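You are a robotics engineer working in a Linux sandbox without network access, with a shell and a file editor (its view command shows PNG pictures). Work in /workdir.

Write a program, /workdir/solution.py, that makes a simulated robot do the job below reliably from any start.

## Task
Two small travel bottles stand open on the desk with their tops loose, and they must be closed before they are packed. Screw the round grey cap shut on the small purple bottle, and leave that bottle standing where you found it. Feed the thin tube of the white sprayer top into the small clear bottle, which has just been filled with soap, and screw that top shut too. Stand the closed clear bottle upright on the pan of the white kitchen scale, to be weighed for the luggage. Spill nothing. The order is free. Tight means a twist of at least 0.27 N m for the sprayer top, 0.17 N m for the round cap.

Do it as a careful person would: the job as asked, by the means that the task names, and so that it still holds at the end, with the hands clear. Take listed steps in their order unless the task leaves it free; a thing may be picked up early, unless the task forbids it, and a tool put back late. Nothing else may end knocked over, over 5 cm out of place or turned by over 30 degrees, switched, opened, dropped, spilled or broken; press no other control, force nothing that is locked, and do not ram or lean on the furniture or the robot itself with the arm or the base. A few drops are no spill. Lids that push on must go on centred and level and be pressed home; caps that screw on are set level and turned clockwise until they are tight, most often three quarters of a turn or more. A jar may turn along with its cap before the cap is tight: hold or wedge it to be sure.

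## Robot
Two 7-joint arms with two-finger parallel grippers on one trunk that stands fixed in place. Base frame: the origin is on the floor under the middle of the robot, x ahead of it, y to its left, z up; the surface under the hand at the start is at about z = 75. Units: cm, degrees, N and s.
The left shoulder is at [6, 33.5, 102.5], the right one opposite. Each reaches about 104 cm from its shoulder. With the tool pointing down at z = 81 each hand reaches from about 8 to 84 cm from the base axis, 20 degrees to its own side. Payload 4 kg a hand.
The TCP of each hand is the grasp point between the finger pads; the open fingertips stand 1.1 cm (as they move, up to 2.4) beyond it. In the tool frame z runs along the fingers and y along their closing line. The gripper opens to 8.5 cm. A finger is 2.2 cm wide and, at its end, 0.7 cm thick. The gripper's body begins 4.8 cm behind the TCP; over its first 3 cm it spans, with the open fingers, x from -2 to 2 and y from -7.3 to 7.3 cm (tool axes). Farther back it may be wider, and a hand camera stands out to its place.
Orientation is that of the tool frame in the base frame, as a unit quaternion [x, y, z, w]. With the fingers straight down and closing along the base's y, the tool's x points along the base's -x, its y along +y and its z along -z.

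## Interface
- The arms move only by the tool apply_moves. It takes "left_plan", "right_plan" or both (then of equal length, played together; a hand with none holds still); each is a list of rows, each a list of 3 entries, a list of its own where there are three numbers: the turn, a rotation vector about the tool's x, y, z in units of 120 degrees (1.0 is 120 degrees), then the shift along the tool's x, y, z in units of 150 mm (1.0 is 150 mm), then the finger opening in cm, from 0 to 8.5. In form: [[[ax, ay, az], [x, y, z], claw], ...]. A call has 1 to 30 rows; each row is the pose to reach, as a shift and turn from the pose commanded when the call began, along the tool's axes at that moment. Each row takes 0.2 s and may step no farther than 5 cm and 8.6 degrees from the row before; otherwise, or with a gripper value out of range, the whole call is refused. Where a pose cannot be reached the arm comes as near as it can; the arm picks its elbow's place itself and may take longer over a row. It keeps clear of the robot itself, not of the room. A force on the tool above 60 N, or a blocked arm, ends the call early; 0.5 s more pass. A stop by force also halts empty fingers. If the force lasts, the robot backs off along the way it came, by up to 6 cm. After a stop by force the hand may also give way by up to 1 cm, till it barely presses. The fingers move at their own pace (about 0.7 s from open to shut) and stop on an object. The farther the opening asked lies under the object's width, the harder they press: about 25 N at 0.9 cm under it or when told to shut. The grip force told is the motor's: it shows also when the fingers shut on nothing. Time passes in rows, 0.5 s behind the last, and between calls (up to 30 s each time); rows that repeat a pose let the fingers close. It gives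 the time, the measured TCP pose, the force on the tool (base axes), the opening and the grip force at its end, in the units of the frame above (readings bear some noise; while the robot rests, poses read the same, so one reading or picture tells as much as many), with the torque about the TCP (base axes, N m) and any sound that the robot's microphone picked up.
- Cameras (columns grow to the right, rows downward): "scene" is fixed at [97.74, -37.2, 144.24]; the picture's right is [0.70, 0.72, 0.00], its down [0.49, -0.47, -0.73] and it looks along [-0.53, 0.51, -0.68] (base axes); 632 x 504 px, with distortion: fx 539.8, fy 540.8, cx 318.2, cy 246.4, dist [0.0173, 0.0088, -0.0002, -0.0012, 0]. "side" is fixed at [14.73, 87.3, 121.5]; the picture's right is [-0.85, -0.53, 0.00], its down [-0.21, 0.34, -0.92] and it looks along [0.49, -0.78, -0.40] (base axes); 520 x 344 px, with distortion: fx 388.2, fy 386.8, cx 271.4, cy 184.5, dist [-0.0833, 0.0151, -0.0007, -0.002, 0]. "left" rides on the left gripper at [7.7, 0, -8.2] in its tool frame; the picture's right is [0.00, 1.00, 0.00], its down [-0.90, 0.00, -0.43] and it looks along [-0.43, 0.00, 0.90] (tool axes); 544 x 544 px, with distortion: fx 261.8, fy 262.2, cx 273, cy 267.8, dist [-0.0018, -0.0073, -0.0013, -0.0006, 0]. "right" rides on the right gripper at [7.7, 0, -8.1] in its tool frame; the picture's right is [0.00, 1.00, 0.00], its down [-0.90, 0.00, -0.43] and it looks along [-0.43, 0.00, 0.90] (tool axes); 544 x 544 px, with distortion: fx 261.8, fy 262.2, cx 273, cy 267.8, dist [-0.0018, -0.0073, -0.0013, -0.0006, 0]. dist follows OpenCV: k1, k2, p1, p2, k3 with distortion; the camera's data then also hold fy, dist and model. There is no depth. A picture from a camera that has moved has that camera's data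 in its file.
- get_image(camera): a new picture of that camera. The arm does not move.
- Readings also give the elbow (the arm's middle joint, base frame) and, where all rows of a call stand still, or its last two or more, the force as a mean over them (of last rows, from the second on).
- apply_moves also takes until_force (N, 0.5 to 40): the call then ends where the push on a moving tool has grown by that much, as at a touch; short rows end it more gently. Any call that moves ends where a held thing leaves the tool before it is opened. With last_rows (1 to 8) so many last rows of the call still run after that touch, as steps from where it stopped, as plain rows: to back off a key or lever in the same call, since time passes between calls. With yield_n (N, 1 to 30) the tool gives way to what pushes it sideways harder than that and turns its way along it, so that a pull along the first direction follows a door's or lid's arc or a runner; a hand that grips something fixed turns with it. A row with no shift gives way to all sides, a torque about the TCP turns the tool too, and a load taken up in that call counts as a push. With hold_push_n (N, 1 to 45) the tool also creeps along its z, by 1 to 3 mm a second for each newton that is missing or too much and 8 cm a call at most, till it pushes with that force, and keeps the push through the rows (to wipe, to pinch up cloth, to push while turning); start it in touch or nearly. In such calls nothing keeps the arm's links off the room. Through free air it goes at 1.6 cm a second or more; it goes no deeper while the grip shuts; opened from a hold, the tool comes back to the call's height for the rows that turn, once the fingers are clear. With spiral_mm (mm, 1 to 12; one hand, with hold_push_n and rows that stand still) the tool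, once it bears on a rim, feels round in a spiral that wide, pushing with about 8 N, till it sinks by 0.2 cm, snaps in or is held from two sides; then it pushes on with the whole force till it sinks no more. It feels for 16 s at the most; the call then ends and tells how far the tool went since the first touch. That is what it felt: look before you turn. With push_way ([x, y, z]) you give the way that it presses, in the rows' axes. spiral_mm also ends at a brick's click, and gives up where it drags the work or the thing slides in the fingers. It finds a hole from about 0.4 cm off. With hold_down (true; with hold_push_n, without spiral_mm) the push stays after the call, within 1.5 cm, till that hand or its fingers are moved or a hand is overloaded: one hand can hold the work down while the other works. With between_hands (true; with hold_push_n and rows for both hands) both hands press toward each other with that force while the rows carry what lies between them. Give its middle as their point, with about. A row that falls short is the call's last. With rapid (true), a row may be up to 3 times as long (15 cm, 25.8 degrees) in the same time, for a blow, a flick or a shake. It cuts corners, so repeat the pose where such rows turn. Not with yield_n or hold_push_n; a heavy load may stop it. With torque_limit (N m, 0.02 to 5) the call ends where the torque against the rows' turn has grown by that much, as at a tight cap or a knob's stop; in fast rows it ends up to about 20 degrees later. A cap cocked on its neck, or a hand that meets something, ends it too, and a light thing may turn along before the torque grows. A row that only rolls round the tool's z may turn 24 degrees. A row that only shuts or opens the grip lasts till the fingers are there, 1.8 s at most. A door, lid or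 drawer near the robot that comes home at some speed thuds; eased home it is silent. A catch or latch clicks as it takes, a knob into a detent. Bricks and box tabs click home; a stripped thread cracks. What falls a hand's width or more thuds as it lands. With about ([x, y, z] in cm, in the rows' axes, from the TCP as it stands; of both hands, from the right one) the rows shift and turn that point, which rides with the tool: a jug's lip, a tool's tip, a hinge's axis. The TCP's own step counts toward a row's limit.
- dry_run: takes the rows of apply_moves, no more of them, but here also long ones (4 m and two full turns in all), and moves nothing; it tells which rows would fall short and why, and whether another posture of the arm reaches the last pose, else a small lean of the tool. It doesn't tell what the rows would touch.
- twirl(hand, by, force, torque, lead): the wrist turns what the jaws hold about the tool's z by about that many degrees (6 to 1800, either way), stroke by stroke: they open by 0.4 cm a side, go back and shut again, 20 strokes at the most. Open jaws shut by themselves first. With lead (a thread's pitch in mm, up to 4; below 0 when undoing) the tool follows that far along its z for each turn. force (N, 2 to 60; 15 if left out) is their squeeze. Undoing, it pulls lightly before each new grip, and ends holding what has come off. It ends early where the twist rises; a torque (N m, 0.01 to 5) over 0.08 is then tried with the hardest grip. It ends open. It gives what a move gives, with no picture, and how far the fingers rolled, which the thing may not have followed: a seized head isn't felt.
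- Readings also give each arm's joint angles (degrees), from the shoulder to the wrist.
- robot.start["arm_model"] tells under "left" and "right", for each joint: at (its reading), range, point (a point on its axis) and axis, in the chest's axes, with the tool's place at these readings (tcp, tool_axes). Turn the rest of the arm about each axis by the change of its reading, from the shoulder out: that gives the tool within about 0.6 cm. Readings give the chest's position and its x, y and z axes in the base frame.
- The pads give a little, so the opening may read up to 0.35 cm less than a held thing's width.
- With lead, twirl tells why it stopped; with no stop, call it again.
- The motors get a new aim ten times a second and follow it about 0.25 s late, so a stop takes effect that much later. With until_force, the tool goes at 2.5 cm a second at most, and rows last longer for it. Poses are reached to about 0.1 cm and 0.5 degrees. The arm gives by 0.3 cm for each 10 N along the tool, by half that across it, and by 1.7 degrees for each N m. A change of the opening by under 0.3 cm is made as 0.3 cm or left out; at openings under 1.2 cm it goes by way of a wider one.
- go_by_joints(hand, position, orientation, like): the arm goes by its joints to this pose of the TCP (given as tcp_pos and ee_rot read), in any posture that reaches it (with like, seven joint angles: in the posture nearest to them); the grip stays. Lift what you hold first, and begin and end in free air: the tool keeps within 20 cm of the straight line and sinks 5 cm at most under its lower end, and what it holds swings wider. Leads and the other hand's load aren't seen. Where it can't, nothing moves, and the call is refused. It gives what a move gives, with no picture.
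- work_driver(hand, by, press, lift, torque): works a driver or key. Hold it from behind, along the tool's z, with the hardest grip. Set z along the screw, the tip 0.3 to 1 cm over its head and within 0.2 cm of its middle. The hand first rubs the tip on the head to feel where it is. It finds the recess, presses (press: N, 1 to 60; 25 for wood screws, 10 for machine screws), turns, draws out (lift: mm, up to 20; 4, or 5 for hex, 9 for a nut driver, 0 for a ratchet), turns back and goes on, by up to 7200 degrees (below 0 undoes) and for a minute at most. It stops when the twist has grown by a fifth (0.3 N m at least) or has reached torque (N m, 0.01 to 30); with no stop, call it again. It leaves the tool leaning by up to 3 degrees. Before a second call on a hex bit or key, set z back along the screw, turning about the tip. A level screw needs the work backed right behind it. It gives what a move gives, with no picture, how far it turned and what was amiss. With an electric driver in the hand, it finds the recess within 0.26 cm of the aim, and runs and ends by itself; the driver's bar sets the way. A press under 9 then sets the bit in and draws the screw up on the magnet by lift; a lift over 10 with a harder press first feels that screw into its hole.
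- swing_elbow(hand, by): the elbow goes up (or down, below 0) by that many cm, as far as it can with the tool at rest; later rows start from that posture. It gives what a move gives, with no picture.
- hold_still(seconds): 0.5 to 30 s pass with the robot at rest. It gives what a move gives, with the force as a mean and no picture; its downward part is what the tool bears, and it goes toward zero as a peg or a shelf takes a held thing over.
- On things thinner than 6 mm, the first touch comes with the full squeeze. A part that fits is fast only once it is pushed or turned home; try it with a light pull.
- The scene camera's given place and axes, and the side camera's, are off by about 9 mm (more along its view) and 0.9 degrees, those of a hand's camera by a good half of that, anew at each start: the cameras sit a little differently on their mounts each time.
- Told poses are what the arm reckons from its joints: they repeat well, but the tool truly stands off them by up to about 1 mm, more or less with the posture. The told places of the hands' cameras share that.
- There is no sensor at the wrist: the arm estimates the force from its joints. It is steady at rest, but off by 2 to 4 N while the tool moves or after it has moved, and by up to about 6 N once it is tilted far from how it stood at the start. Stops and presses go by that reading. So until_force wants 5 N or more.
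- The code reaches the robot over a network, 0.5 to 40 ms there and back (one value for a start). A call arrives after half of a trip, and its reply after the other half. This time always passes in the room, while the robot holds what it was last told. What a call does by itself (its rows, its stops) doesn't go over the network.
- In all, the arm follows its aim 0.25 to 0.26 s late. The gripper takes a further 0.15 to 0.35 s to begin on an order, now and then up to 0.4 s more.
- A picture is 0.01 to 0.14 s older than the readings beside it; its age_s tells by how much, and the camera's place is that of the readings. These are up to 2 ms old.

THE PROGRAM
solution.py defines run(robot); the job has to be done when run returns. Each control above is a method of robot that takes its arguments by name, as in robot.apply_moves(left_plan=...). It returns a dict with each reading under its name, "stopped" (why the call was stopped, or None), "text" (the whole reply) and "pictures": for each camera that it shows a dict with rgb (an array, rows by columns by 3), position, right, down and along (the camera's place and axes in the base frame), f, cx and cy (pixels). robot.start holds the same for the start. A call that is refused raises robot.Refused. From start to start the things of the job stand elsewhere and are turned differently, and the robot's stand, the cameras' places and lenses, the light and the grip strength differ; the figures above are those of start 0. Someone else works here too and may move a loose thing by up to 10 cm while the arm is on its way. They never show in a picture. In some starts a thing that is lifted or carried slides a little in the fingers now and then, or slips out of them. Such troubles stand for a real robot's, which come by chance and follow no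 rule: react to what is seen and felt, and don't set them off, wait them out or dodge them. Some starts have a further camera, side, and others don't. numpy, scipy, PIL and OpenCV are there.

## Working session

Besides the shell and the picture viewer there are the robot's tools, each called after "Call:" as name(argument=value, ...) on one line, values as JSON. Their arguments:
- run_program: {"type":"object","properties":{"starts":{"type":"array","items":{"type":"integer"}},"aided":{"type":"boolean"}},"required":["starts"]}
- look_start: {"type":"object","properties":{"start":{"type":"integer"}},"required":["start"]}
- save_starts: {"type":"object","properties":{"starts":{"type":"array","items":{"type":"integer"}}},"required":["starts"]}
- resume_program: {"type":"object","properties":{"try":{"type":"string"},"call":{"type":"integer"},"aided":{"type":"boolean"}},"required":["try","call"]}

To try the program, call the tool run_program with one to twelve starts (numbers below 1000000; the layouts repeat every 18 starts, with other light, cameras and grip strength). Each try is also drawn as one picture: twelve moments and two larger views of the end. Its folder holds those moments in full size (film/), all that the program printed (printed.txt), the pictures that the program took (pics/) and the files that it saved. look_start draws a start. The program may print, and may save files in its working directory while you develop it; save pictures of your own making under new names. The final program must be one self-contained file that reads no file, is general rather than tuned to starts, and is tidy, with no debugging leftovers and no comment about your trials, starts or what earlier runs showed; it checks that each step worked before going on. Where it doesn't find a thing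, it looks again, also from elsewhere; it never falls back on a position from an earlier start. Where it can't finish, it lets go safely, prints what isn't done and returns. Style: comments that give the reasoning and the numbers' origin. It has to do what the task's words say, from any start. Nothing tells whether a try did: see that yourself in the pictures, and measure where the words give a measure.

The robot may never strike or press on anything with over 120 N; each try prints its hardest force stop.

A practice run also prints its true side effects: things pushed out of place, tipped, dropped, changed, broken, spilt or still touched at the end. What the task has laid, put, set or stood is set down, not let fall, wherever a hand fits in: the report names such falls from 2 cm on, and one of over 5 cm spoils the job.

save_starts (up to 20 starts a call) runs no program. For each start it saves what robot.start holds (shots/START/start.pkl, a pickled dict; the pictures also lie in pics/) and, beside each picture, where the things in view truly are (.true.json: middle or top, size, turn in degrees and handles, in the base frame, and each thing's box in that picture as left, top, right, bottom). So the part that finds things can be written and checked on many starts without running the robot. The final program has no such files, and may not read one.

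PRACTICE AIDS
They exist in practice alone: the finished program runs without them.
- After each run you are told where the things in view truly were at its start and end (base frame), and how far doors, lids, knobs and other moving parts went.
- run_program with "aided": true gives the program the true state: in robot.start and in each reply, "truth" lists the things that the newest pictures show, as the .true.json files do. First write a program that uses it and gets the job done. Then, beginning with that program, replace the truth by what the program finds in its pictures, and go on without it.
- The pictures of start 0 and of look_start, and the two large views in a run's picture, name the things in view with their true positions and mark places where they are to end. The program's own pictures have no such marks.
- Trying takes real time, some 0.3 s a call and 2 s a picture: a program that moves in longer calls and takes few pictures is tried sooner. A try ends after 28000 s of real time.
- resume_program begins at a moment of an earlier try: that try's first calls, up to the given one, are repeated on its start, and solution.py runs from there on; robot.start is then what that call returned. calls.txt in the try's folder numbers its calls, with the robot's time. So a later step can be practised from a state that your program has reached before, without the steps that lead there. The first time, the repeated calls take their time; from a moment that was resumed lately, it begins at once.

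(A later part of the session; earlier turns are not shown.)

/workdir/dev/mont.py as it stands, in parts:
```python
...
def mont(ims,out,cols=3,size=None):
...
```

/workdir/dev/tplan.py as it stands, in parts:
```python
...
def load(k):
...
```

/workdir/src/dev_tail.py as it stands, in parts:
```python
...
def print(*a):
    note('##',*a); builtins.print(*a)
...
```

```bash
cd /workdir && cat src/p5_job.py src/stub_eyes.py src/dev_tail.py
```

```text
# ------------------------------------------------------------------------------------------------
# The job
# ------------------------------------------------------------------------------------------------

ANY_TURN = (0, -25, 25, -50, 50, -75, 75)      # of a carried bottle about its own axis
ATTEMPTS = 5


class Job:
    def __init__(self, robot):
        self.link = Link(robot)
        self.hands = [Hand(self.link, side) for side in ("left", "right")]
        self.purple = Bottle("purple bottle", 1.6, 7.5, 9.6)
        self.clear = Bottle("clear bottle", 1.45, 7.8, 11.2)
        self.cap, self.sprayer, self.scale = Upright("round cap", 1.55, 3.1), Sprayer(), Scale()
        self.things = [self.purple, self.cap, self.clear, self.sprayer, self.scale]
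        self.planner = Planner(self.hands, self.things, self.scale)
        self.purple_home = None     # where the purple bottle belongs, if it had to be moved

    # ---- getting about

    def boxes(self, hand):
        boxes = hand_boxes(hand.opening)
        if hand.held is self.sprayer:
            tip = hand.grip_place + Sprayer.TUBE * hand.grip_axis
            parts = hand.grip_place + np.linspace(0, 1, 5)[:, None] * (tip - hand.grip_place)
            tube = np.stack([parts * [1, 0, 1] - [0.6, 0, 0.6], parts * [1, 0, 1] + 0.6], 1)
            boxes = np.vstack([boxes, tube])
        return boxes

    def travel(self, hand, plan):
        other = self.planner.other(hand)
        if not other.way_out:
            self.park(other)
        hand.travel(plan.route[0], plan.first, self.boxes(hand), self.planner.room(arm=other))

    def park(self, hand):
        """Take an idle hand to its own side, out of the other's way."""
        rest = Pose(np.array([44.0, 1.4 * hand.chain.shoulder[1], DESK + 22]), aim(0, 70))
        if np.linalg.norm(hand.pose.p - rest.p) > 3:
            posture = min(hand.chain.postures(stacked([rest]))[0, :2], key=lambda q: abs(q[4]) + abs(q[6]))
            hand.travel(rest, posture, self.boxes(hand), self.planner.room(arm=self.planner.other(hand)))

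    def descend(self, hand, goal, **options):
        hand.way_out.append(hand.pose)
        hand.move(goal, **options)

    def withdraw(self, hand):
        if hand.way_out:
            hand.move(*hand.way_out[::-1])
            hand.way_out = []

    def touch_down(self, hand, goal):
        """Lower the hand to goal or till it bears on something; gives how far it stayed above."""
        for _ in range(3):
            free = hand.read("wrist_force")[2]
            if not hand.play(hand.rows(between(hand.pose, goal, 0.2, 2)[:30]), until_force=8):
                break
            # The force reads up to 4 N off while the arm moves, so a stop is checked at rest.
            if hand.pose.p[2] - goal.p[2] < 0.45 or hand.read("wrist_force")[2] - free > 5:
                break
        return hand.pose.p[2] - goal.p[2]

    # ---- taking and carrying

    def grasp(self, hand, thing, plan, opening, widths):
        """Go down the plan's route, looking before each leg, and shut the fingers on the thing."""
        planned = thing.pose
        hand.grip(opening)
        self.travel(hand, plan)
        for leg, goal in enumerate(plan.route[1:] + plan.route[-1:]):
            self.eyes.confirm(hand, thing)
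            spin = thing.pose.R @ planned.R.T
            if np.linalg.norm(thing.place - planned.p) > 1.5 or abs(turn_between(planned.R, thing.pose.R)[2]) > 12:
                raise Setback(f"the {thing.name} is not where it was")
            goal = Pose(thing.place + spin @ (goal.p - planned.p), spin @ goal.R)
            if leg < len(plan.route) - 1:
                self.descend(hand, goal, step=2.0)
            elif np.linalg.norm(goal.p - hand.pose.p) > 0.1:
                hand.move(goal)
        if not widths[0] < hand.grip(0) < widths[1]:
            hand.grip(opening)
            raise Setback(f"the fingers did not shut on the {thing.name}")
        hand.held = thing
        hand.grip_place = (thing.place - hand.pose.p) @ hand.pose.R * [1, 0, 1]     # the pads centre it
        hand.grip_axis = getattr(thing, "axis", UP) @ hand.pose.R
        thing.place = hand.pose.p + hand.pose.R @ hand.grip_place
        self.planner.on_desk.append(thing.place)

    def hold(self, hand, bottle, plan):
        self.grasp(hand, bottle, plan, OPEN_FOR["bottle"], (2 * bottle.radius - 0.45, 2 * bottle.radius + 0.2))

    def let_go(self, hand):
        hand.held = None
        hand.grip(OPEN_FOR["bottle"])
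        self.withdraw(hand)

    def carry(self, hand, bottle, plan):
        _, *way, down, back, up = plan.route
        width = hand.opening
        hand.move(way[0], step=0.7)
        hand.move(*way[1:], step=1.6, angle=5)
        if abs(hand.opening - width) > 0.4:
            raise Setback(f"the {bottle.name} slipped out")
        short = self.touch_down(hand, shifted(down, -0.25 * UP))
        bottle.place = (down.p + down.R @ hand.grip_place)
        hand.way_out = [up, back]
        self.let_go(hand)

    def remove(self, bottle, goals, turns):
        """Take the bottle to the first of the goals that can be got to."""
        for high in (False, True):
            for goal in goals:
                found = self.planner.removal(bottle, goal, turns, high)
                if found:
                    hand, plan = found
                    self.hold(hand, bottle, plan)
                    if not self.carry_on(hand, bottle, goal, turns, high):
                        raise Setback(f"no way for the {bottle.name}")
                    return
        raise Unfinished(f"no hand can move the {bottle.name}")

    def carry_on(self, hand, bottle, goal, turns, high=False):
        other = self.planner.other(hand)
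        self.park(other)
        plans = self.planner.carries(hand, bottle, hand.pose, hand.joints, goal, turns,
                                     self.planner.room(arm=other), high)
        if plans:
            self.carry(hand, bottle, plans[0])
        return bool(plans)

    # ---- closing a bottle

    def close(self, bottle, top):
        """Close the bottle where it stands if both hands get at it there, else at a free spot."""
        station = self.planner.station(bottle, top, bottle.place)
        if station is None:
            if bottle is self.purple and self.purple_home is None:
                self.purple_home = bottle.place
            self.remove(bottle, self.planner.work_spots(bottle, top), (0,) if bottle is self.purple else ANY_TURN)
            station = self.planner.station(bottle, top, bottle.place)
            if station is None:
                raise Setback(f"no room to close the {bottle.name}")
        holder, worker = station.holder, station.worker
        self.hold(holder, bottle, station.hold)
        if not bottle.top:
            (self.set_cap if top is self.cap else self.feed_sprayer)(worker, holder, bottle)
        self.screw(worker, holder, bottle)
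        return holder

    def pick(self, hand, holder, top, usable=lambda plan: True):
        room = self.planner.room(arm=holder)
        plan = next(filter(usable, self.planner.picks(hand, top, room)), None)
        if plan is None:
            raise Setback(f"no way to take the {top.name}")
        if top is self.cap:
            self.grasp(hand, top, plan, OPEN_FOR["cap"], (2.7, 3.3))
        else:
            self.grasp(hand, top, plan, OPEN_FOR["sprayer"], (1.6, 2.7))
        hand.way_out[1:] = [shifted(hand.pose, 3.0 * UP)]
        self.withdraw(hand)

    def screw_plan(self, hand, holder, bottle):
        plans = self.planner.screws(hand, bottle.place, azimuth_of(holder.pose.R[:, 2]),
                                    self.planner.room(), self.planner.room(arm=holder))
        if not plans:
            raise Setback(f"no way to the top of the {bottle.name}")
        return plans[0]

    def set_cap(self, hand, holder, bottle):
        plan = self.screw_plan(hand, holder, bottle)
        self.pick(hand, holder, self.cap)
        self.travel(hand, plan)
        R = plan.route[0].R
        for height in (3.0, 1.3):
            self.eyes.sight_cap(hand, holder, bottle)
            self.descend(hand, Pose(bottle.place + (CAP_SEAT + height) * UP - R @ hand.grip_place, R), step=1.5)
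        seat = Pose(bottle.place + (CAP_SEAT - 0.3) * UP - R @ hand.grip_place, R)
        short = self.touch_down(hand, seat)
        note("cap short", short)
        bottle.top, bottle.height, hand.held, self.cap.place = self.cap, bottle.closed_height, None, None

    def feed_sprayer(self, hand, holder, bottle):
        azimuth = azimuth_of(holder.pose.R[:, 2])
        room = self.planner.room(skip=[self.sprayer], arm=holder)

        def feeds(collar, axis):
            return self.planner.feeds(hand, collar, axis, bottle.place, azimuth, room)

        def usable(plan):
            p, R = plan.route[-1]
            return feeds((self.sprayer.place - p) @ R, self.sprayer.axis @ R)

        self.pick(hand, holder, self.sprayer, usable)
        plans = feeds(hand.grip_place, hand.grip_axis)
        if not plans:
            raise Setback("no way to feed the tube in")
        self.travel(hand, plans[0])
        toward = azimuth_of(plans[0].route[0].R[:, 2])

        def over(height):
            return sprayer_pose(hand.grip_place, hand.grip_axis, bottle.place + height * UP, toward)

        entry = bottle.mouth + Sprayer.TUBE
        self.descend(hand, over(entry + 1.8), step=1.5)
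        for height in (entry + 0.7, entry - 3.0, COLLAR_SEAT + 1.4):
            self.eyes.sight_sprayer(hand, holder, bottle)
            self.descend(hand, over(height), step=0.8)
        self.eyes.sight_sprayer(hand, holder, bottle)
        hand.move(over(COLLAR_SEAT + 1.0))
        short = self.touch_down(hand, over(COLLAR_SEAT))
        note("sprayer short", short)
        route = feed_route(hand.grip_place, hand.grip_axis, bottle.place, toward)
        hand.grip(hand.opening + 1.1)
        bottle.top, bottle.height, hand.held, self.sprayer.place = self.sprayer, bottle.closed_height, None, None
        hand.way_out = route[:1:-1]
        self.withdraw(hand)

    def screw(self, hand, holder, bottle):
        """Turn the top in strokes till the twist that the hand lets go of shows that it is tight."""
        top = bottle.top
        loose = 2 * top.radius + 1.1
        if not hand.way_out:
            plan = self.screw_plan(hand, holder, bottle)
            hand.grip(OPEN_FOR["cap"])
            self.travel(hand, plan)
            self.eyes.sight_top(hand, holder, bottle)
            self.descend(hand, Pose(bottle.place + 12.5 * UP, plan.route[0].R))
            hand.asked = loose
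            hand.move(Pose(bottle.place + 9.65 * UP, plan.route[0].R), step=1.0)
        first = hand.pose
        hand.way_out = [shifted(first, 7.5 * UP)]
        need = 0.24 if top is self.cap else 0.33
        turned, high = 0.0, 0
        for stroke in range(14):
            def wr(h):
                F, T = h.read("wrist_force"), h.read("wrist_torque")
                return np.r_[F, T[2] + np.cross((h.pose.p - bottle.place) / 100, F)[2]]
            w0 = wr(hand), wr(holder)
            width = hand.grip(0 if top is self.sprayer else 2.75)
            w1 = wr(hand), wr(holder); ff = hand.read("finger_force"), holder.read("finger_force")
            start = hand.pose
            hand.play([[[0, 0, a / 120], [0, 0, 0], hand.asked] for a in np.linspace(10, STROKE, 8)], hold_push_n=5); w2 = wr(hand), wr(holder)
            end, loaded = hand.pose, hand.read("wrist_torque")[2]
            turned += turn_between(start.R, end.R)[2]
            hl = holder.read("wrist_torque")[2]
            hand.grip(loose)
            twist = loaded - hand.read("wrist_torque")[2]
            w3 = wr(hand), wr(holder)
            self.eyes.shoot(holder, "stroke"); A, B = (TRUTH[n] for n in (("round cap", "cooling lotion bottle") if top is self.cap else ("sprayer top", "travel spray bottle")))
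            note("stroke %d ff %.0f %.0f turned %.0f z %.2f rel %.0f bot %.0f topz %.1f | top %.2f %.2f %.2f | hold %.2f %.2f %.2f | Fh" % (stroke, *ff, turned, end.p[2] - DESK, wrap(A["yaw"] - B["yaw"]), B["yaw"], A["centre"][2], *[w[0][3] - w3[0][3] for w in (w0, w1, w2)], *[w[1][3] - w3[1][3] for w in (w0, w1, w2)]), (w1[1] - w3[1])[:3].round(0), (w2[1] - w3[1])[:3].round(0))
            high = high + 1 if w3[1][3] - w2[1][3] > 0.25 else 0
            if high >= 2:
                break
            hand.move(Pose(np.r_[first.p[:2], end.p[2] + 0.1], first.R), angle=20)
        else:
            raise Setback(f"the {top.name} does not get tight")
        bottle.tight = True
        hand.way_out = [Pose(hand.way_out[0].p, hand.pose.R)]
        self.withdraw(hand)
        self.eyes.sight_top(hand, holder, bottle)

    # ---- the stages

    def close_purple(self):
        if not self.purple.tight:
            self.let_go(self.close(self.purple, self.cap))
        if self.purple_home is not None:
            self.remove(self.purple, [self.purple_home], (0,))
            self.purple_home = None

    def close_clear(self):
        self.close(self.clear, self.sprayer)

    def weigh(self):
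        if not self.clear.tight:
            raise Unfinished("the bottle is not closed")
        holder = next((hand for hand in self.hands if hand.held is self.clear), None)
        if not (holder and self.carry_on(holder, self.clear, self.scale.pan, ANY_TURN)):
            if holder:
                self.let_go(holder)
            self.remove(self.clear, [self.scale.pan], ANY_TURN)

    def recover(self):
        for hand in sorted(self.hands, key=lambda hand: isinstance(hand.held, Bottle)):
            if hand.way_out or hand.held:
                self.let_go(hand)

    def survey(self):
        for poses in ([(65, 14, 90), (65, -19, 90)], [(52, 24, 92), (52, -19, 92)], [(44, 38, 97), (44, -30, 97)]):
            goals = [Pose(np.array(p, float), aim(0, 60)) for p in poses]
            paths = [between(hand.pose, goal, 4.0, 8) for hand, goal in zip(self.hands, goals)]
            if abs(self.hands[0].joints[6]) > 100:
                paths = []
                for hand, goal in zip(self.hands, goals):
                    q = min(hand.chain.postures(stacked([goal]))[0, :2], key=lambda q: abs(q[4]) + abs(q[6]))
                    paths.append([Pose(*s) for s in zip(*hand.chain.forward(np.linspace(hand.joints, q, 31)[1:])[0])])
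            count = max(map(len, paths))
            self.link.call("apply_moves", **{hand.side + "_plan": hand.rows(path + path[-1:] * (count - len(path)))
                                             for hand, path in zip(self.hands, paths)})
            for hand in self.hands:
                self.eyes.shoot(hand)
        self.eyes.find_all()

    def run(self):
        self.survey()
        missing = []
        for stage, goal in ((self.close_purple, "the purple bottle is not closed"),
                            (self.close_clear, "the clear bottle is not closed"),
                            (self.weigh, "the clear bottle is not on the scale")):
            for attempt in range(ATTEMPTS):
                try:
                    stage()
                    break
                except Setback as trouble:
                    print("Setback:", trouble)
                    self.recover()
                    self.eyes.find_all()
                except Unfinished as trouble:
                    missing.append(f"{goal}: {trouble}")
                    self.recover()
                    break
            else:
                missing.append(goal)
        for hand in self.hands:
            self.park(hand)
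        for text in missing:
            print("Not done:", text)


def run(robot):
    Job(robot).run()
NAMES={'purple bottle':'cooling lotion bottle','clear bottle':'travel spray bottle','round cap':'round cap'}
def true_pose(T,thing):
    if thing.name=='sprayer top':
        a=unit(T['sprayer button']['axis']); return np.array(T['clear sprayer hood']['centre'])+1.75*a,a
    if thing.name=='kitchen scale': return np.array(T['kitchen scale pan']['top'])-[1.8,0,1.8],np.array([1.,0,0])
    t=T[NAMES[thing.name]]; h={'round cap':1.55,'purple bottle':3.75,'clear bottle':3.9}[thing.name]
    return np.array(t['centre'])-[0,0,h],UP
class Eyes:
    def __init__(s,job): s.job=job
    def shoot(s,hand,tag='survey'):
        TAG[0]=tag; s.job.link.robot.get_image(camera=hand.side)
    def set(s,thing):
        p,a=true_pose(TRUTH,thing)
        if thing.name=='sprayer top': p[2]=DESK+1.22; thing.axis=a
        elif thing.name=='kitchen scale': thing.way=a
        else: p[2]=DESK if p[2]<76 else 76.8
        thing.place=p
    def find_all(s):
        s.job.link.robot.get_image(camera='scene')
        for t in s.job.things:
            if not any(b.top is t for b in(s.job.purple,s.job.clear)): s.set(t)
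    def confirm(s,hand,thing): s.shoot(hand,'confirm '+thing.name); s.set(thing)
    def sight(s,hand,holder,thing,tag):
        s.shoot(hand,tag+' own'); s.shoot(holder,tag+' holder')
        p,a=true_pose(TRUTH,thing); gp=(p-hand.pose.p)@hand.pose.R
        note(tag,'in hand',hand.grip_place.round(2),'true',gp.round(2),(a@hand.pose.R).round(2))
        if np.linalg.norm(gp-hand.grip_place)>0.2: hand.grip_place=gp
        if thing.name=='sprayer top' and np.linalg.norm(a@hand.pose.R-hand.grip_axis)>0.03: hand.grip_axis=a@hand.pose.R
    def sight_cap(s,hand,holder,bottle): s.sight(hand,holder,s.job.cap,'cap')
    def sight_sprayer(s,hand,holder,bottle): s.sight(hand,holder,s.job.sprayer,'sprayer')
    def sight_top(s,hand,holder,bottle): s.shoot(hand,'top own'); s.shoot(holder,'top holder')


# ---- development wrapper
import builtins, pickle, time, traceback
TRUTH={}; TAG=['']; META=[]
def note(*a):
    with open("log.txt","a") as f: builtins.print(*a,file=f)
def print(*a):
    note('##',*a); builtins.print(*a)
class Spy:
    def __init__(s,robot): s._r=robot; s.start=robot.start; s.Refused=robot.Refused; s.last=robot.start; s.n=0; s.seen={}; s.take(robot.start); s.job=None
    def take(s,r):
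        for t in r.get('truth') or []: TRUTH[t['name']]=t
    def __getattr__(s,name):
        f=getattr(s._r,name)
        def call(**kw):
            try: r=f(**kw)
            except s.Refused as e:
                note('REFUSED',str(e)[:60],*[np.round(v) for k,v in kw.items() if k in('position','like')]); raise
            s.n+=1
            if name=='get_image':
                s.take(r)
                p=r['pictures'][kw['camera']]
                META.append(dict(n=s.n,cam=kw['camera'],tag=TAG[0],pic={k:v for k,v in p.items() if k!='rgb'},truth=dict(TRUTH),read={k:v for k,v in s.last.items() if k not in('pictures','text','truth')}))
                if r.get('truth') and s.job: s.watch({t['name'] for t in r['truth']})
                return r
            s.last=r
            hs=[h for h in('left','right') if h+'_plan' in kw or kw.get('hand')==h]
            ex=' '.join(x for x in r['text'].split('\n') if not x.startswith(('left','right','chest','t:')))[:160]
            note('%d t%.0f'%(s.n,r['t']),name[:2],*['%s n%d p%s q%s o%.2f/%.0f F%s'%(h[0],len(kw.get(h+'_plan',[])),np.round(r[h+'_tcp_pos'],1),np.round(r[h+'_joint angles']).astype(int),r[h+'_opening'],r[h+'_finger_force'],np.round(r[h+'_wrist_force']).astype(int)) for h in hs],r['stopped'] or '',ex)
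            return r
        return call
    def watch(s,names):
        j=s.job
        for th,n in((j.purple,'cooling lotion bottle'),(j.clear,'travel spray bottle'),(j.cap,'round cap'),(j.sprayer,'clear sprayer hood'),(j.scale,'kitchen scale pan')):
            t=TRUTH.get(n)
            if not t or n not in names: continue
            p=np.array(t.get('centre') or t.get('top')); h=next((h for h in j.hands if h.held is th),None)
            key=(h.side if h else None)
            if h: p=(p-h.pose.p)@h.pose.R
            old=s.seen.get(n)
            if old and old[0]==key and np.linalg.norm(old[1]-p)<0.35: continue
            if old and old[0]==key: note('   WATCH',n,'in',key,old[1].round(2),'->',p.round(2),'tilt',t.get('tilt'),'yaw',t.get('yaw'))
            s.seen[n]=(key,p)
def run(robot):
    spy=Spy(robot); job=Job(spy); spy.job=job; t0=time.time()
    try: job.run()
    except Exception: print(traceback.format_exc()[-900:])
    note('END real %.0f cpu %.0f'%(time.time()-t0,time.process_time()))
    pickle.dump(META,open('meta.pkl','wb'))
```

```bash
cd /workdir && ls runs | tail -30 | tr '\n' ' '; ls runs/015_start2 runs/015_start2/pics | head -70 | tr '\n' ' '; cat dev/base.py; cat dev/mont.py; ls dev
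```

```text
007_start0 008_start0 009_start0 010_start0 011_start0 012_start0 013_start1 013_start10 013_start11 013_start12 013_start14 013_start15 013_start16 013_start2 013_start3 013_start4 013_start5 013_start9 014_start0 014_start2 015_start11 015_start12 015_start14 015_start15 015_start16 015_start2 015_start3 015_start4 015_start5 015_start9 runs/015_start2: calls.txt film film.png log.txt meta.pkl pics printed.txt solution.py  runs/015_start2/pics: 000_left.json 000_left.png 000_right.json 000_right.png 000_scene.json 000_scene.png 000_side.json 000_side.png 003_left.json 003_left.png 004_right.json 004_right.png 006_left.json 006_left.png 007_right.json 007_right.png 009_left.json 009_left.png 010_right.json 010_right.png 011_scene.json 011_scene.png 019_left.json 019_left.png 021_left.json 021_left.png 023_left.json 023_left.png 030_right.json 030_right.png 033_right.json 033_right.png 035_right.json 035_right.png 040_right.json 040_right.png 041_left.json 041_left.png 043_right.json 043_right.png 044_left.json 044_left.png 051_left.json 051_left.png 057_left.json 057_left.png 064_left.json 064_left.png 070_left.json 070_left.png 076_left.json 076_left.png 083_left.json 083_left.png 089_left.json 089_left.png 095_left.json 095_left.png 101_left.json import numpy as np, cv2, pickle, time, builtins
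def print(*a):
    with open("log.txt","a") as f: builtins.print(*a,file=f)
from scipy.spatial.transform import Rotation as Rot

def unit(v):
    v=np.asarray(v,float); return v/np.linalg.norm(v)
def tool_axes(az,pitch,flip=False):
    """z points along azimuth az, pitch deg below level; camera (tool x) on the upper side unless flip"""
    a,p=np.radians([az,pitch])
    h=np.array([np.cos(a),np.sin(a),0]); u=np.array([0,0,1.])
    z=np.cos(p)*h-np.sin(p)*u; x=np.sin(p)*h+np.cos(p)*u
    if flip: x=-x
    return np.column_stack([x,np.cross(z,x),z])
class Bot:
    def __init__(s,robot):
        s.r=robot; s.last=robot.start; s.claw={h:min(8.5,robot.start[h+'_opening']) for h in('left','right')}; s.n=0
    def pose(s,h):
        return np.array(s.last[h+'_tcp_pos']),Rot.from_quat(s.last[h+'_ee_rot']).as_matrix()
    def rows(s,h,p,R,claw=None,step=4.5,turn=8.0,n=None):
        p0,R0=s.pose(h); d=R0.T@(np.array(p)-p0); w=Rot.from_matrix(R0.T@R).as_rotvec(degrees=True)
        n=n or max(1,int(np.ceil(max(np.linalg.norm(d)/step,np.linalg.norm(w)/turn))))
        c=s.claw[h] if claw is None else claw
        return [[list(w*k/n/120),list(d*k/n/15),c] for k in range(1,n+1)]
    def move(s,h,p,R=None,claw=None,step=4.5,turn=8.0,**kw):
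        if R is None: R=s.pose(h)[1]
        if claw is not None: s.claw[h]=claw
        while True:
            rows=s.rows(h,p,R,claw,step,turn)
            t=time.time()
            s.last=s.r.apply_moves(**{h+'_plan':rows[:30]},**kw)
            if len(rows)<=30 or s.last['stopped']: break
        e=np.linalg.norm(s.pose(h)[0]-p)
        print('move',h,np.round(p,1),'err %.2f'%e,'stop',s.last['stopped'],'F',s.last[h+'_wrist_force'],'q',s.last[h+'_joint angles'],'t',s.last['t'])
        return s.last
    def grip(s,h,c):
        s.claw[h]=c
        s.last=s.r.apply_moves(**{h+'_plan':[[[0,0,0],[0,0,0],c]]})
        print('grip',h,c,'->',s.last[h+'_opening'],s.last[h+'_finger_force'],s.last[h+'_wrist_force'])
    def joints(s,h,p,R,like=None):
        kw={} if like is None else {'like':[float(x) for x in like]}
        s.last=s.r.go_by_joints(hand=h,position=[float(x) for x in p],orientation=[float(x) for x in Rot.from_matrix(R).as_quat()],**kw)
        print('joints',h,s.last[h+'_tcp_pos'],s.last[h+'_joint angles'],s.last['stopped'],s.last['t'])
    def pic(s,c,name=None):
        r=s.r.get_image(camera=c); p=r['pictures'][c]
        s.n+=1; name=name or f'{s.n:02d}'
        cv2.imwrite(f'my_{name}_{c}.png',p['rgb'][:,:,::-1])
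        pickle.dump(r,open(f'my_{name}_{c}.pkl','wb'))
        if 'truth' in r: s.truth={t['name']:t for t in (r['truth']['things'] if isinstance(r['truth'],dict) else r['truth'])}
        return p
CAM_P=np.array([7.7,0,-8.15]); CAM_A=np.radians(25.5)
CAM_R=np.column_stack([[0,1,0],[-np.cos(CAM_A),0,-np.sin(CAM_A)],[-np.sin(CAM_A),0,np.cos(CAM_A)]])
def view_pose(target,az,down,dist):
    """tool pose with the camera dist from target, looking along az, down degrees below level"""
    R=tool_axes(az,down-25.5); c=np.array(target)-dist*(R@CAM_R[:,2]); return c-R@CAM_P,R
def project(p,X):
    X=np.asarray(X,float)-p['position']; x=X@p['right']; y=X@p['down']; z=X@p['along']
    x=x/z;y=y/z; k1,k2,p1,p2,k3=p.get('dist',np.zeros(5)); r2=x*x+y*y; g=1+k1*r2+k2*r2**2+k3*r2**3
    return np.stack([p['f']*(x*g+2*p1*x*y+p2*(r2+2*x*x))+p['cx'],p.get('fy',p['f'])*(y*g+p1*(r2+2*y*y)+2*p2*x*y)+p['cy']],-1)
def ray(p,uv):
    K=np.array([[p['f'],0,p['cx']],[0,p.get('fy',p['f']),p['cy']],[0,0,1]])
    n=cv2.undistortPoints(np.asarray(uv,float).reshape(-1,1,2),K,np.array(p['dist'],float)).reshape(-1,2)
    return n[:,:1]*p['right']+n[:,1:]*p['down']+p['along']
import sys,cv2,numpy as np
def mont(ims,out,cols=3,size=None):
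    ims=[cv2.imread(i) if isinstance(i,str) else i for i in ims]
    H=max(i.shape[0] for i in ims); W=max(i.shape[1] for i in ims)
    rows=(len(ims)+cols-1)//cols
    M=np.zeros((H*rows,W*cols,3),np.uint8)
    for k,i in enumerate(ims):
        r,c=divmod(k,cols); M[r*H:r*H+i.shape[0],c*W:c*W+i.shape[1]]=i
    if size: M=cv2.resize(M,None,fx=size,fy=size,interpolation=cv2.INTER_CUBIC if size>1 else cv2.INTER_AREA)
    cv2.imwrite(out,M)
if __name__=='__main__':
    mont(sys.argv[3:],sys.argv[1],int(sys.argv[2]))
base.py
e1.py
e10.py
e2.py
e3.py
e4.py
e5.py
e6.py
e7.py
e8.py
e9.py
kin.py
mont.py
tplan.py
```

```bash
cd /workdir && python -c "
import pickle,glob
M=pickle.load(open('runs/015_start2/meta.pkl','rb'))
import os
P=sorted(glob.glob('runs/015_start2/pics/*.png'))
print(len(M),len(P))
for i,m in enumerate(M): print(i,m['n'],m['cam'],m['tag'],end=' | ')
print()
for k,v in M[8]['truth'].items(): print(k,{a:b for a,b in v.items() if a not in('name',)})
print(M[8]['pic'])
"
```

```text
60 64
0 2 left survey | 1 3 right survey | 2 5 left survey | 3 6 right survey | 4 8 left survey | 5 9 right survey | 6 10 scene survey | 7 16 left confirm purple bottle | 8 18 left confirm purple bottle | 9 20 left confirm purple bottle | 10 26 right confirm round cap | 11 28 right confirm round cap | 12 30 right confirm round cap | 13 34 right cap own | 14 35 left cap holder | 15 37 right cap own | 16 38 left cap holder | 17 44 left stroke | 18 49 left stroke | 19 54 left stroke | 20 59 left stroke | 21 64 left stroke | 22 69 left stroke | 23 74 left stroke | 24 79 left stroke | 25 84 left stroke | 26 89 left stroke | 27 94 left stroke | 28 99 left stroke | 29 101 right top own | 30 102 left top holder | 31 110 left confirm clear bottle | 32 112 left confirm clear bottle | 33 114 left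 confirm clear bottle | 34 123 left confirm clear bottle | 35 125 left confirm clear bottle | 36 127 left confirm clear bottle | 37 131 right confirm sprayer top | 38 133 right confirm sprayer top | 39 135 right confirm sprayer top | 40 141 right sprayer own | 41 142 left sprayer holder | 42 144 right sprayer own | 43 145 left sprayer holder | 44 147 right sprayer own | 45 148 left sprayer holder | 46 150 right sprayer own | 47 151 left sprayer holder | 48 159 right top own | 49 160 left top holder | 50 166 left stroke | 51 171 left stroke | 52 176 left stroke | 53 181 left stroke | 54 186 left stroke | 55 191 left stroke | 56 196 left stroke | 57 201 left stroke | 58 203 right top own | 59 204 left top holder | 
cooling lotion bottle {'centre': [43.4, 3.9, 78.7], 'size': [3.2, 3.2, 7.5], 'yaw': -97.0, 'tilt': 0, 'foot_top_z': [75.0, 82.5]}
travel spray bottle {'centre': [76.7, -12.1, 78.9], 'size': [2.9, 2.9, 7.8], 'yaw': -172.0, 'tilt': 0, 'foot_top_z': [75.0, 82.8]}
kitchen scale pan {'top': [59.8, 15.9, 76.8], 'size': [14.6, 14.0], 'yaw': -90.0}
kitchen scale tare button {'centre': [49.4, 10.4, 76.9], 'handles': [[49.4, 10.4, 77.1]], 'moves': 'slides', 'axis': [0.0, 0.0, -1.0], 'now': -0.0, 'shut_open': [0.0, 0.2]}
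kitchen scale {'centre': [58.0, 15.9, 75.9], 'size': [17.0, 22.0, 1.8], 'yaw': -90.0, 'tilt': 0, 'foot_top_z': [75.0, 76.8]}
round cap {'centre': [52.0, -7.0, 76.5], 'size': [3.1, 3.0, 3.1], 'yaw': -90.0, 'tilt': 0, 'foot_top_z': [75.0, 78.1]}
sprayer top {'centre': [69.1, 1.7, 76.6], 'size': [2.5, 2.4, 7.9], 'yaw': -24.0, 'tilt': 97, 'foot_top_z': [74.5, 78.8]}
sprayer button {'centre': [66.5, -2.2, 76.1], 'handles': [[66.1, -2.7, 76.0]], 'moves': 'slides', 'axis': [0.56, 0.82, 0.12], 'now': -0.0, 'shut_open': [0.0, 0.4]}
clear sprayer hood {'centre': [66.5, -2.1, 76.1], 'size': [2.0, 1.9, 2.4], 'yaw': -24.0, 'tilt': 97, 'foot_top_z': [74.6, 77.6]}
hand soap pump {'centre': [92.6, -18.6, 93.7], 'handles': [[93.4, -19.3, 94.3]], 'moves': 'slides', 'axis': [0.0, 0.0, -1.0], 'now': -0.0, 'shut_open': [0.0, 1.3]}
hand soap bottle collar {'centre': [93.4, -19.3, 83.6], 'size': [3.3, 3.2, 15.6], 'yaw': -132.0, 'tilt': 0, 'foot_top_z': [75.8, 91.4]}
crumpled tissue {'centre': [82.2, 31.9, 75.7], 'corners': [[88.8, 29.9, 75.6], [85.3, 38.6, 75.5], [75.5, 33.2, 76.0], [80.8, 25.4, 75.8]], 'top_z': 76.9, 'own_corners': [[75.5, 33.2, 76.0], [80.8, 25.4, 75.8], [88.8, 29.9, 75.6], [85.3, 38.6, 75.5]], 'lies_open': 0.74}
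right desk drawer {'centre': [59.0, -0.3, 64.9], 'handles': [[38.1, -0.3, 66.8]], 'moves': 'slides', 'axis': [-1.0, 0.0, 0.0], 'now': 0.0, 'shut_open': [0.0, 35.0]}
hand soap bottle {'centre': [93.4, -19.3, 82.8], 'size': [10.3, 6.1, 15.6], 'yaw': -132.0, 'tilt': 0, 'foot_top_z': [75.0, 90.6]}
pointed cap {'centre': [92.6, -6.5, 84.1], 'size': [2.6, 2.5, 5.4], 'yaw': -90.0, 'tilt': 0, 'foot_top_z': [81.4, 86.8]}
saline bottle {'centre': [92.6, -6.5, 78.7], 'size': [3.2, 3.2, 7.4], 'yaw': -90.0, 'tilt': 0, 'foot_top_z': [75.0, 82.4]}
leather pouch {'centre': [95.3, 9.8, 78.9], 'corners': [[98.9, 14.8, 75.9], [92.8, 15.5, 75.9], [91.7, 4.8, 75.9], [97.8, 4.1, 75.9]], 'top_z': 85.1}
hair tie {'centre': [88.5, 41.5, 75.2], 'corners': [[89.3, 44.9, 75.3], [88.4, 45.0, 75.2], [86.9, 38.9, 75.2], [88.9, 38.5, 75.2]], 'top_z': 75.3}
tissue {'centre': [80.8, 52.9, 75.4], 'corners': [[89.7, 60.4, 75.1], [76.0, 62.9, 75.0], [72.9, 44.3, 75.4], [78.9, 43.9, 76.6]], 'top_z': 77.1, 'own_corners': [[76.0, 62.9, 75.0], [72.9, 44.3, 75.4], [78.8, 51.2, 76.1], [89.7, 60.4, 75.1]], 'lies_open': 0.85}
{'position': array([37.34, -3.18, 92.79]), 'right': array([ 0.768 , -0.6405,  0.0008]), 'down': array([-0.4708, -0.5654, -0.6773]), 'along': array([ 0.4343,  0.5197, -0.7357]), 'f': 261.8, 'cx': 273.0, 'cy': 267.8, 'fy': 262.2, 'dist': array([-0.0018, -0.0073, -0.0013, -0.0006,  0.    ]), 'model': 'radial', 'age_s': 0.036}
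```

```bash
cd /workdir && cat > dev/data.py <<'E'
import pickle,glob,os,cv2,numpy as np
def load(run,pred=lambda m:True):
    M=pickle.load(open(f'/workdir/runs/{run}/meta.pkl','rb'))
    P=[p for p in sorted(glob.glob(f'/workdir/runs/{run}/pics/*.png'),key=lambda p:int(os.path.basename(p).split('_')[0])) if not os.path.basename(p).startswith('000_')]
    assert len(P)==len(M),(run,len(P),len(M))
    out=[]
    for i,(m,p) in enumerate(zip(M,P)):
        m['i']=i; m['file']=p
        if pred(m):
            m['pic']['rgb']=cv2.imread(p)[:,:,::-1].copy(); out.append(m)
    return out
RUNS=['014_start0']+['015_start%d'%s for s in (2,3,4,5,9,11,12,14,15,16)]
E
python -c "
import sys; sys.path.insert(0,'dev')
from data import *; from mont import mont
M=load('015_start2')
mont([M[i]['file'] for i in (0,1,2,3,4,5)],'/tmp/a.png',3)
mont([M[i]['file'] for i in (7,8,9,10,11,12)],'/tmp/b.png',3)
"
```

```text
(no output)
```

View /tmp/a.png

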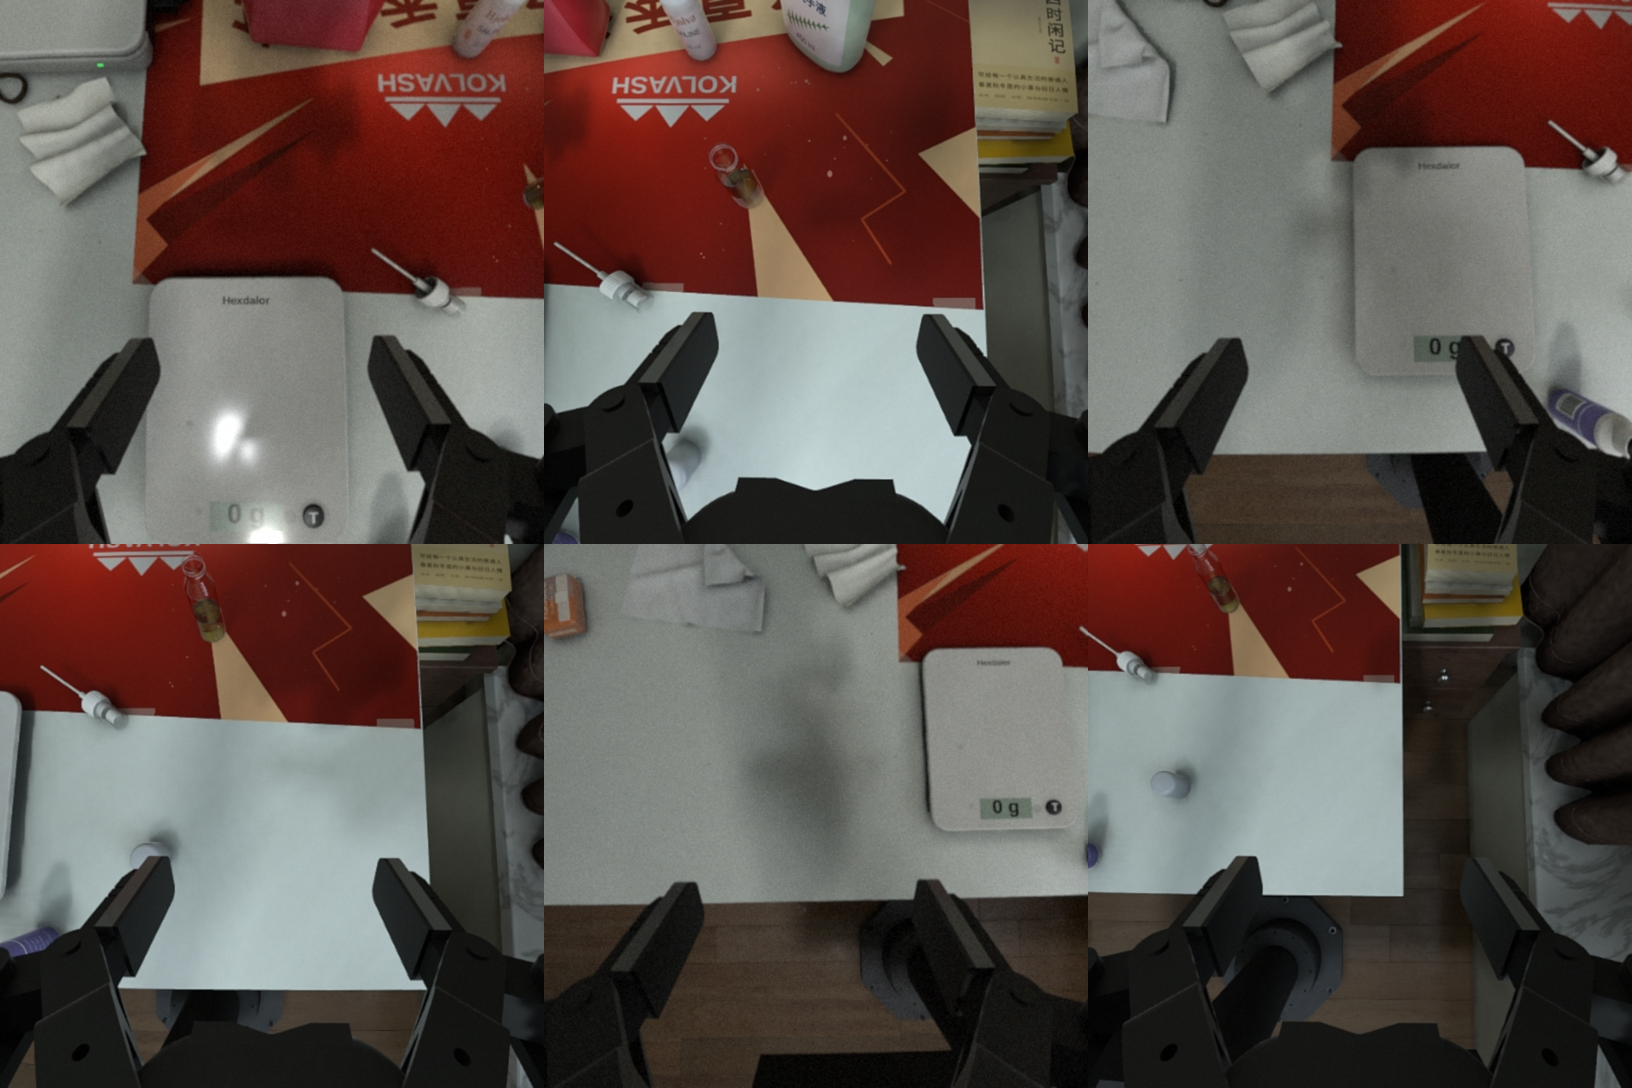

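View /tmp/b.png

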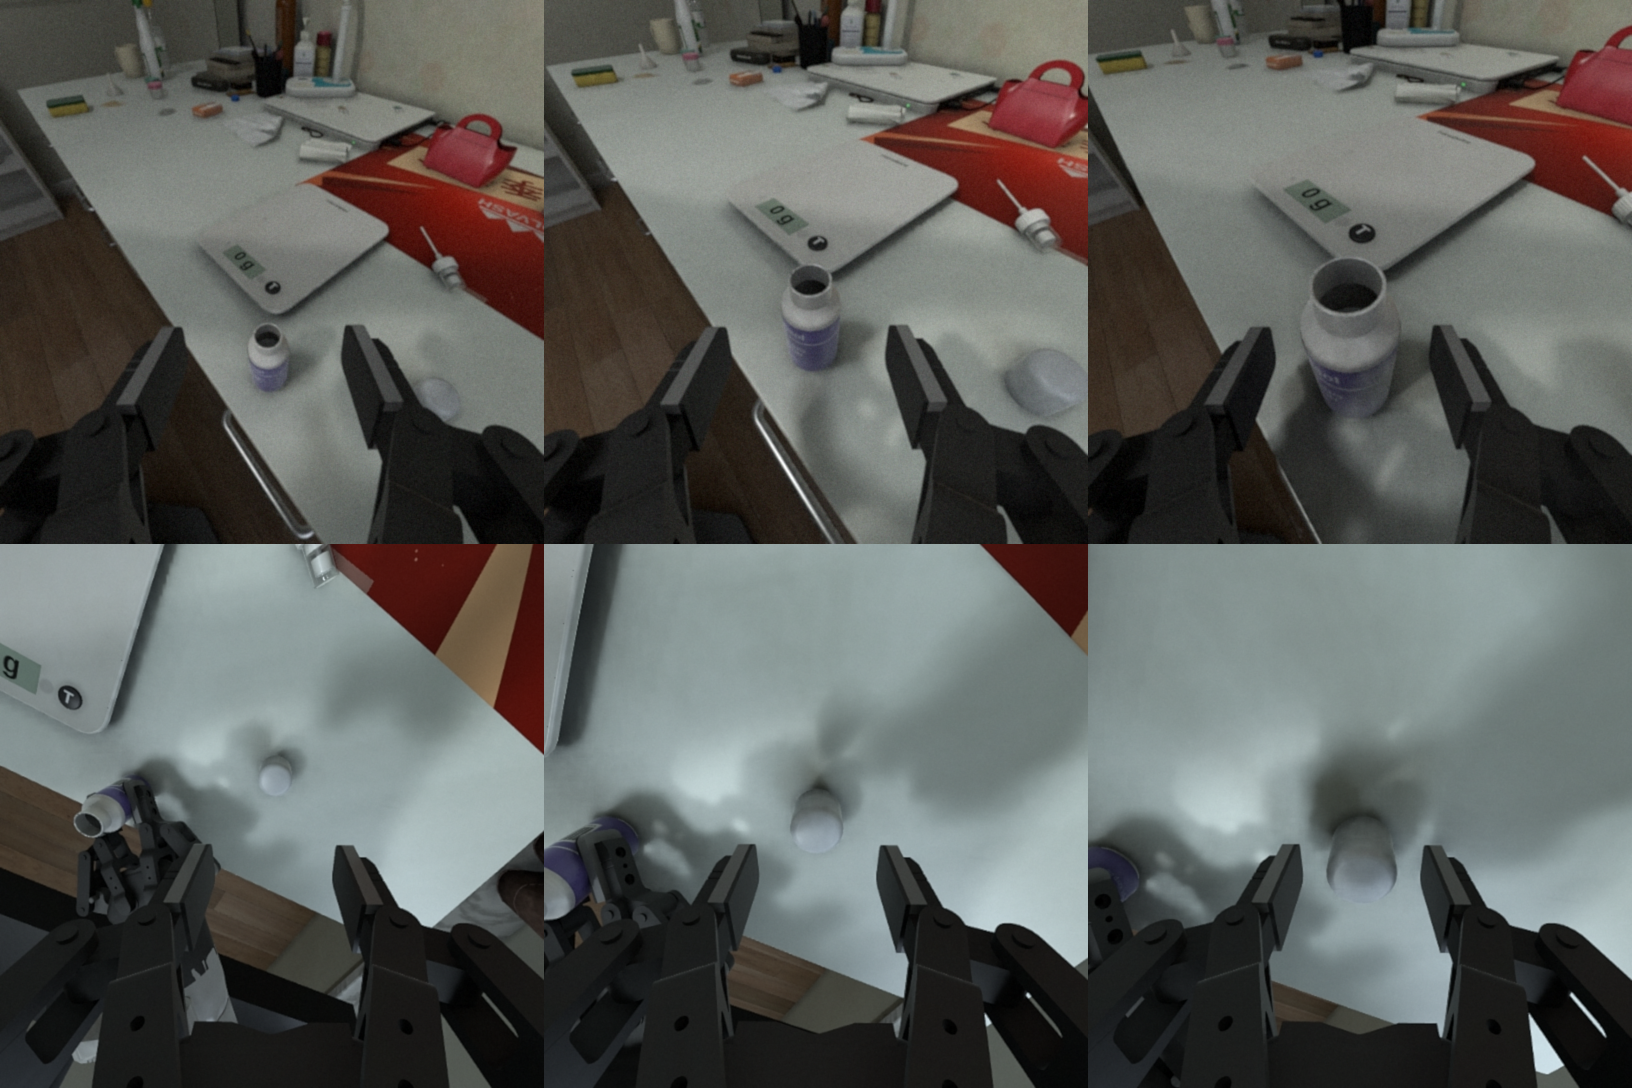

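```bash
cd /workdir && python -c "
import sys; sys.path.insert(0,'dev')
from data import *; from mont import mont
M=load('015_start2')
mont([M[i]['file'] for i in (13,14,15,16,29,30,31,33,36)],'/tmp/a.png',3)
mont([M[i]['file'] for i in (37,38,39,42,43,46,47,48,49)],'/tmp/b.png',3)
"
```

```text
(no output)
```

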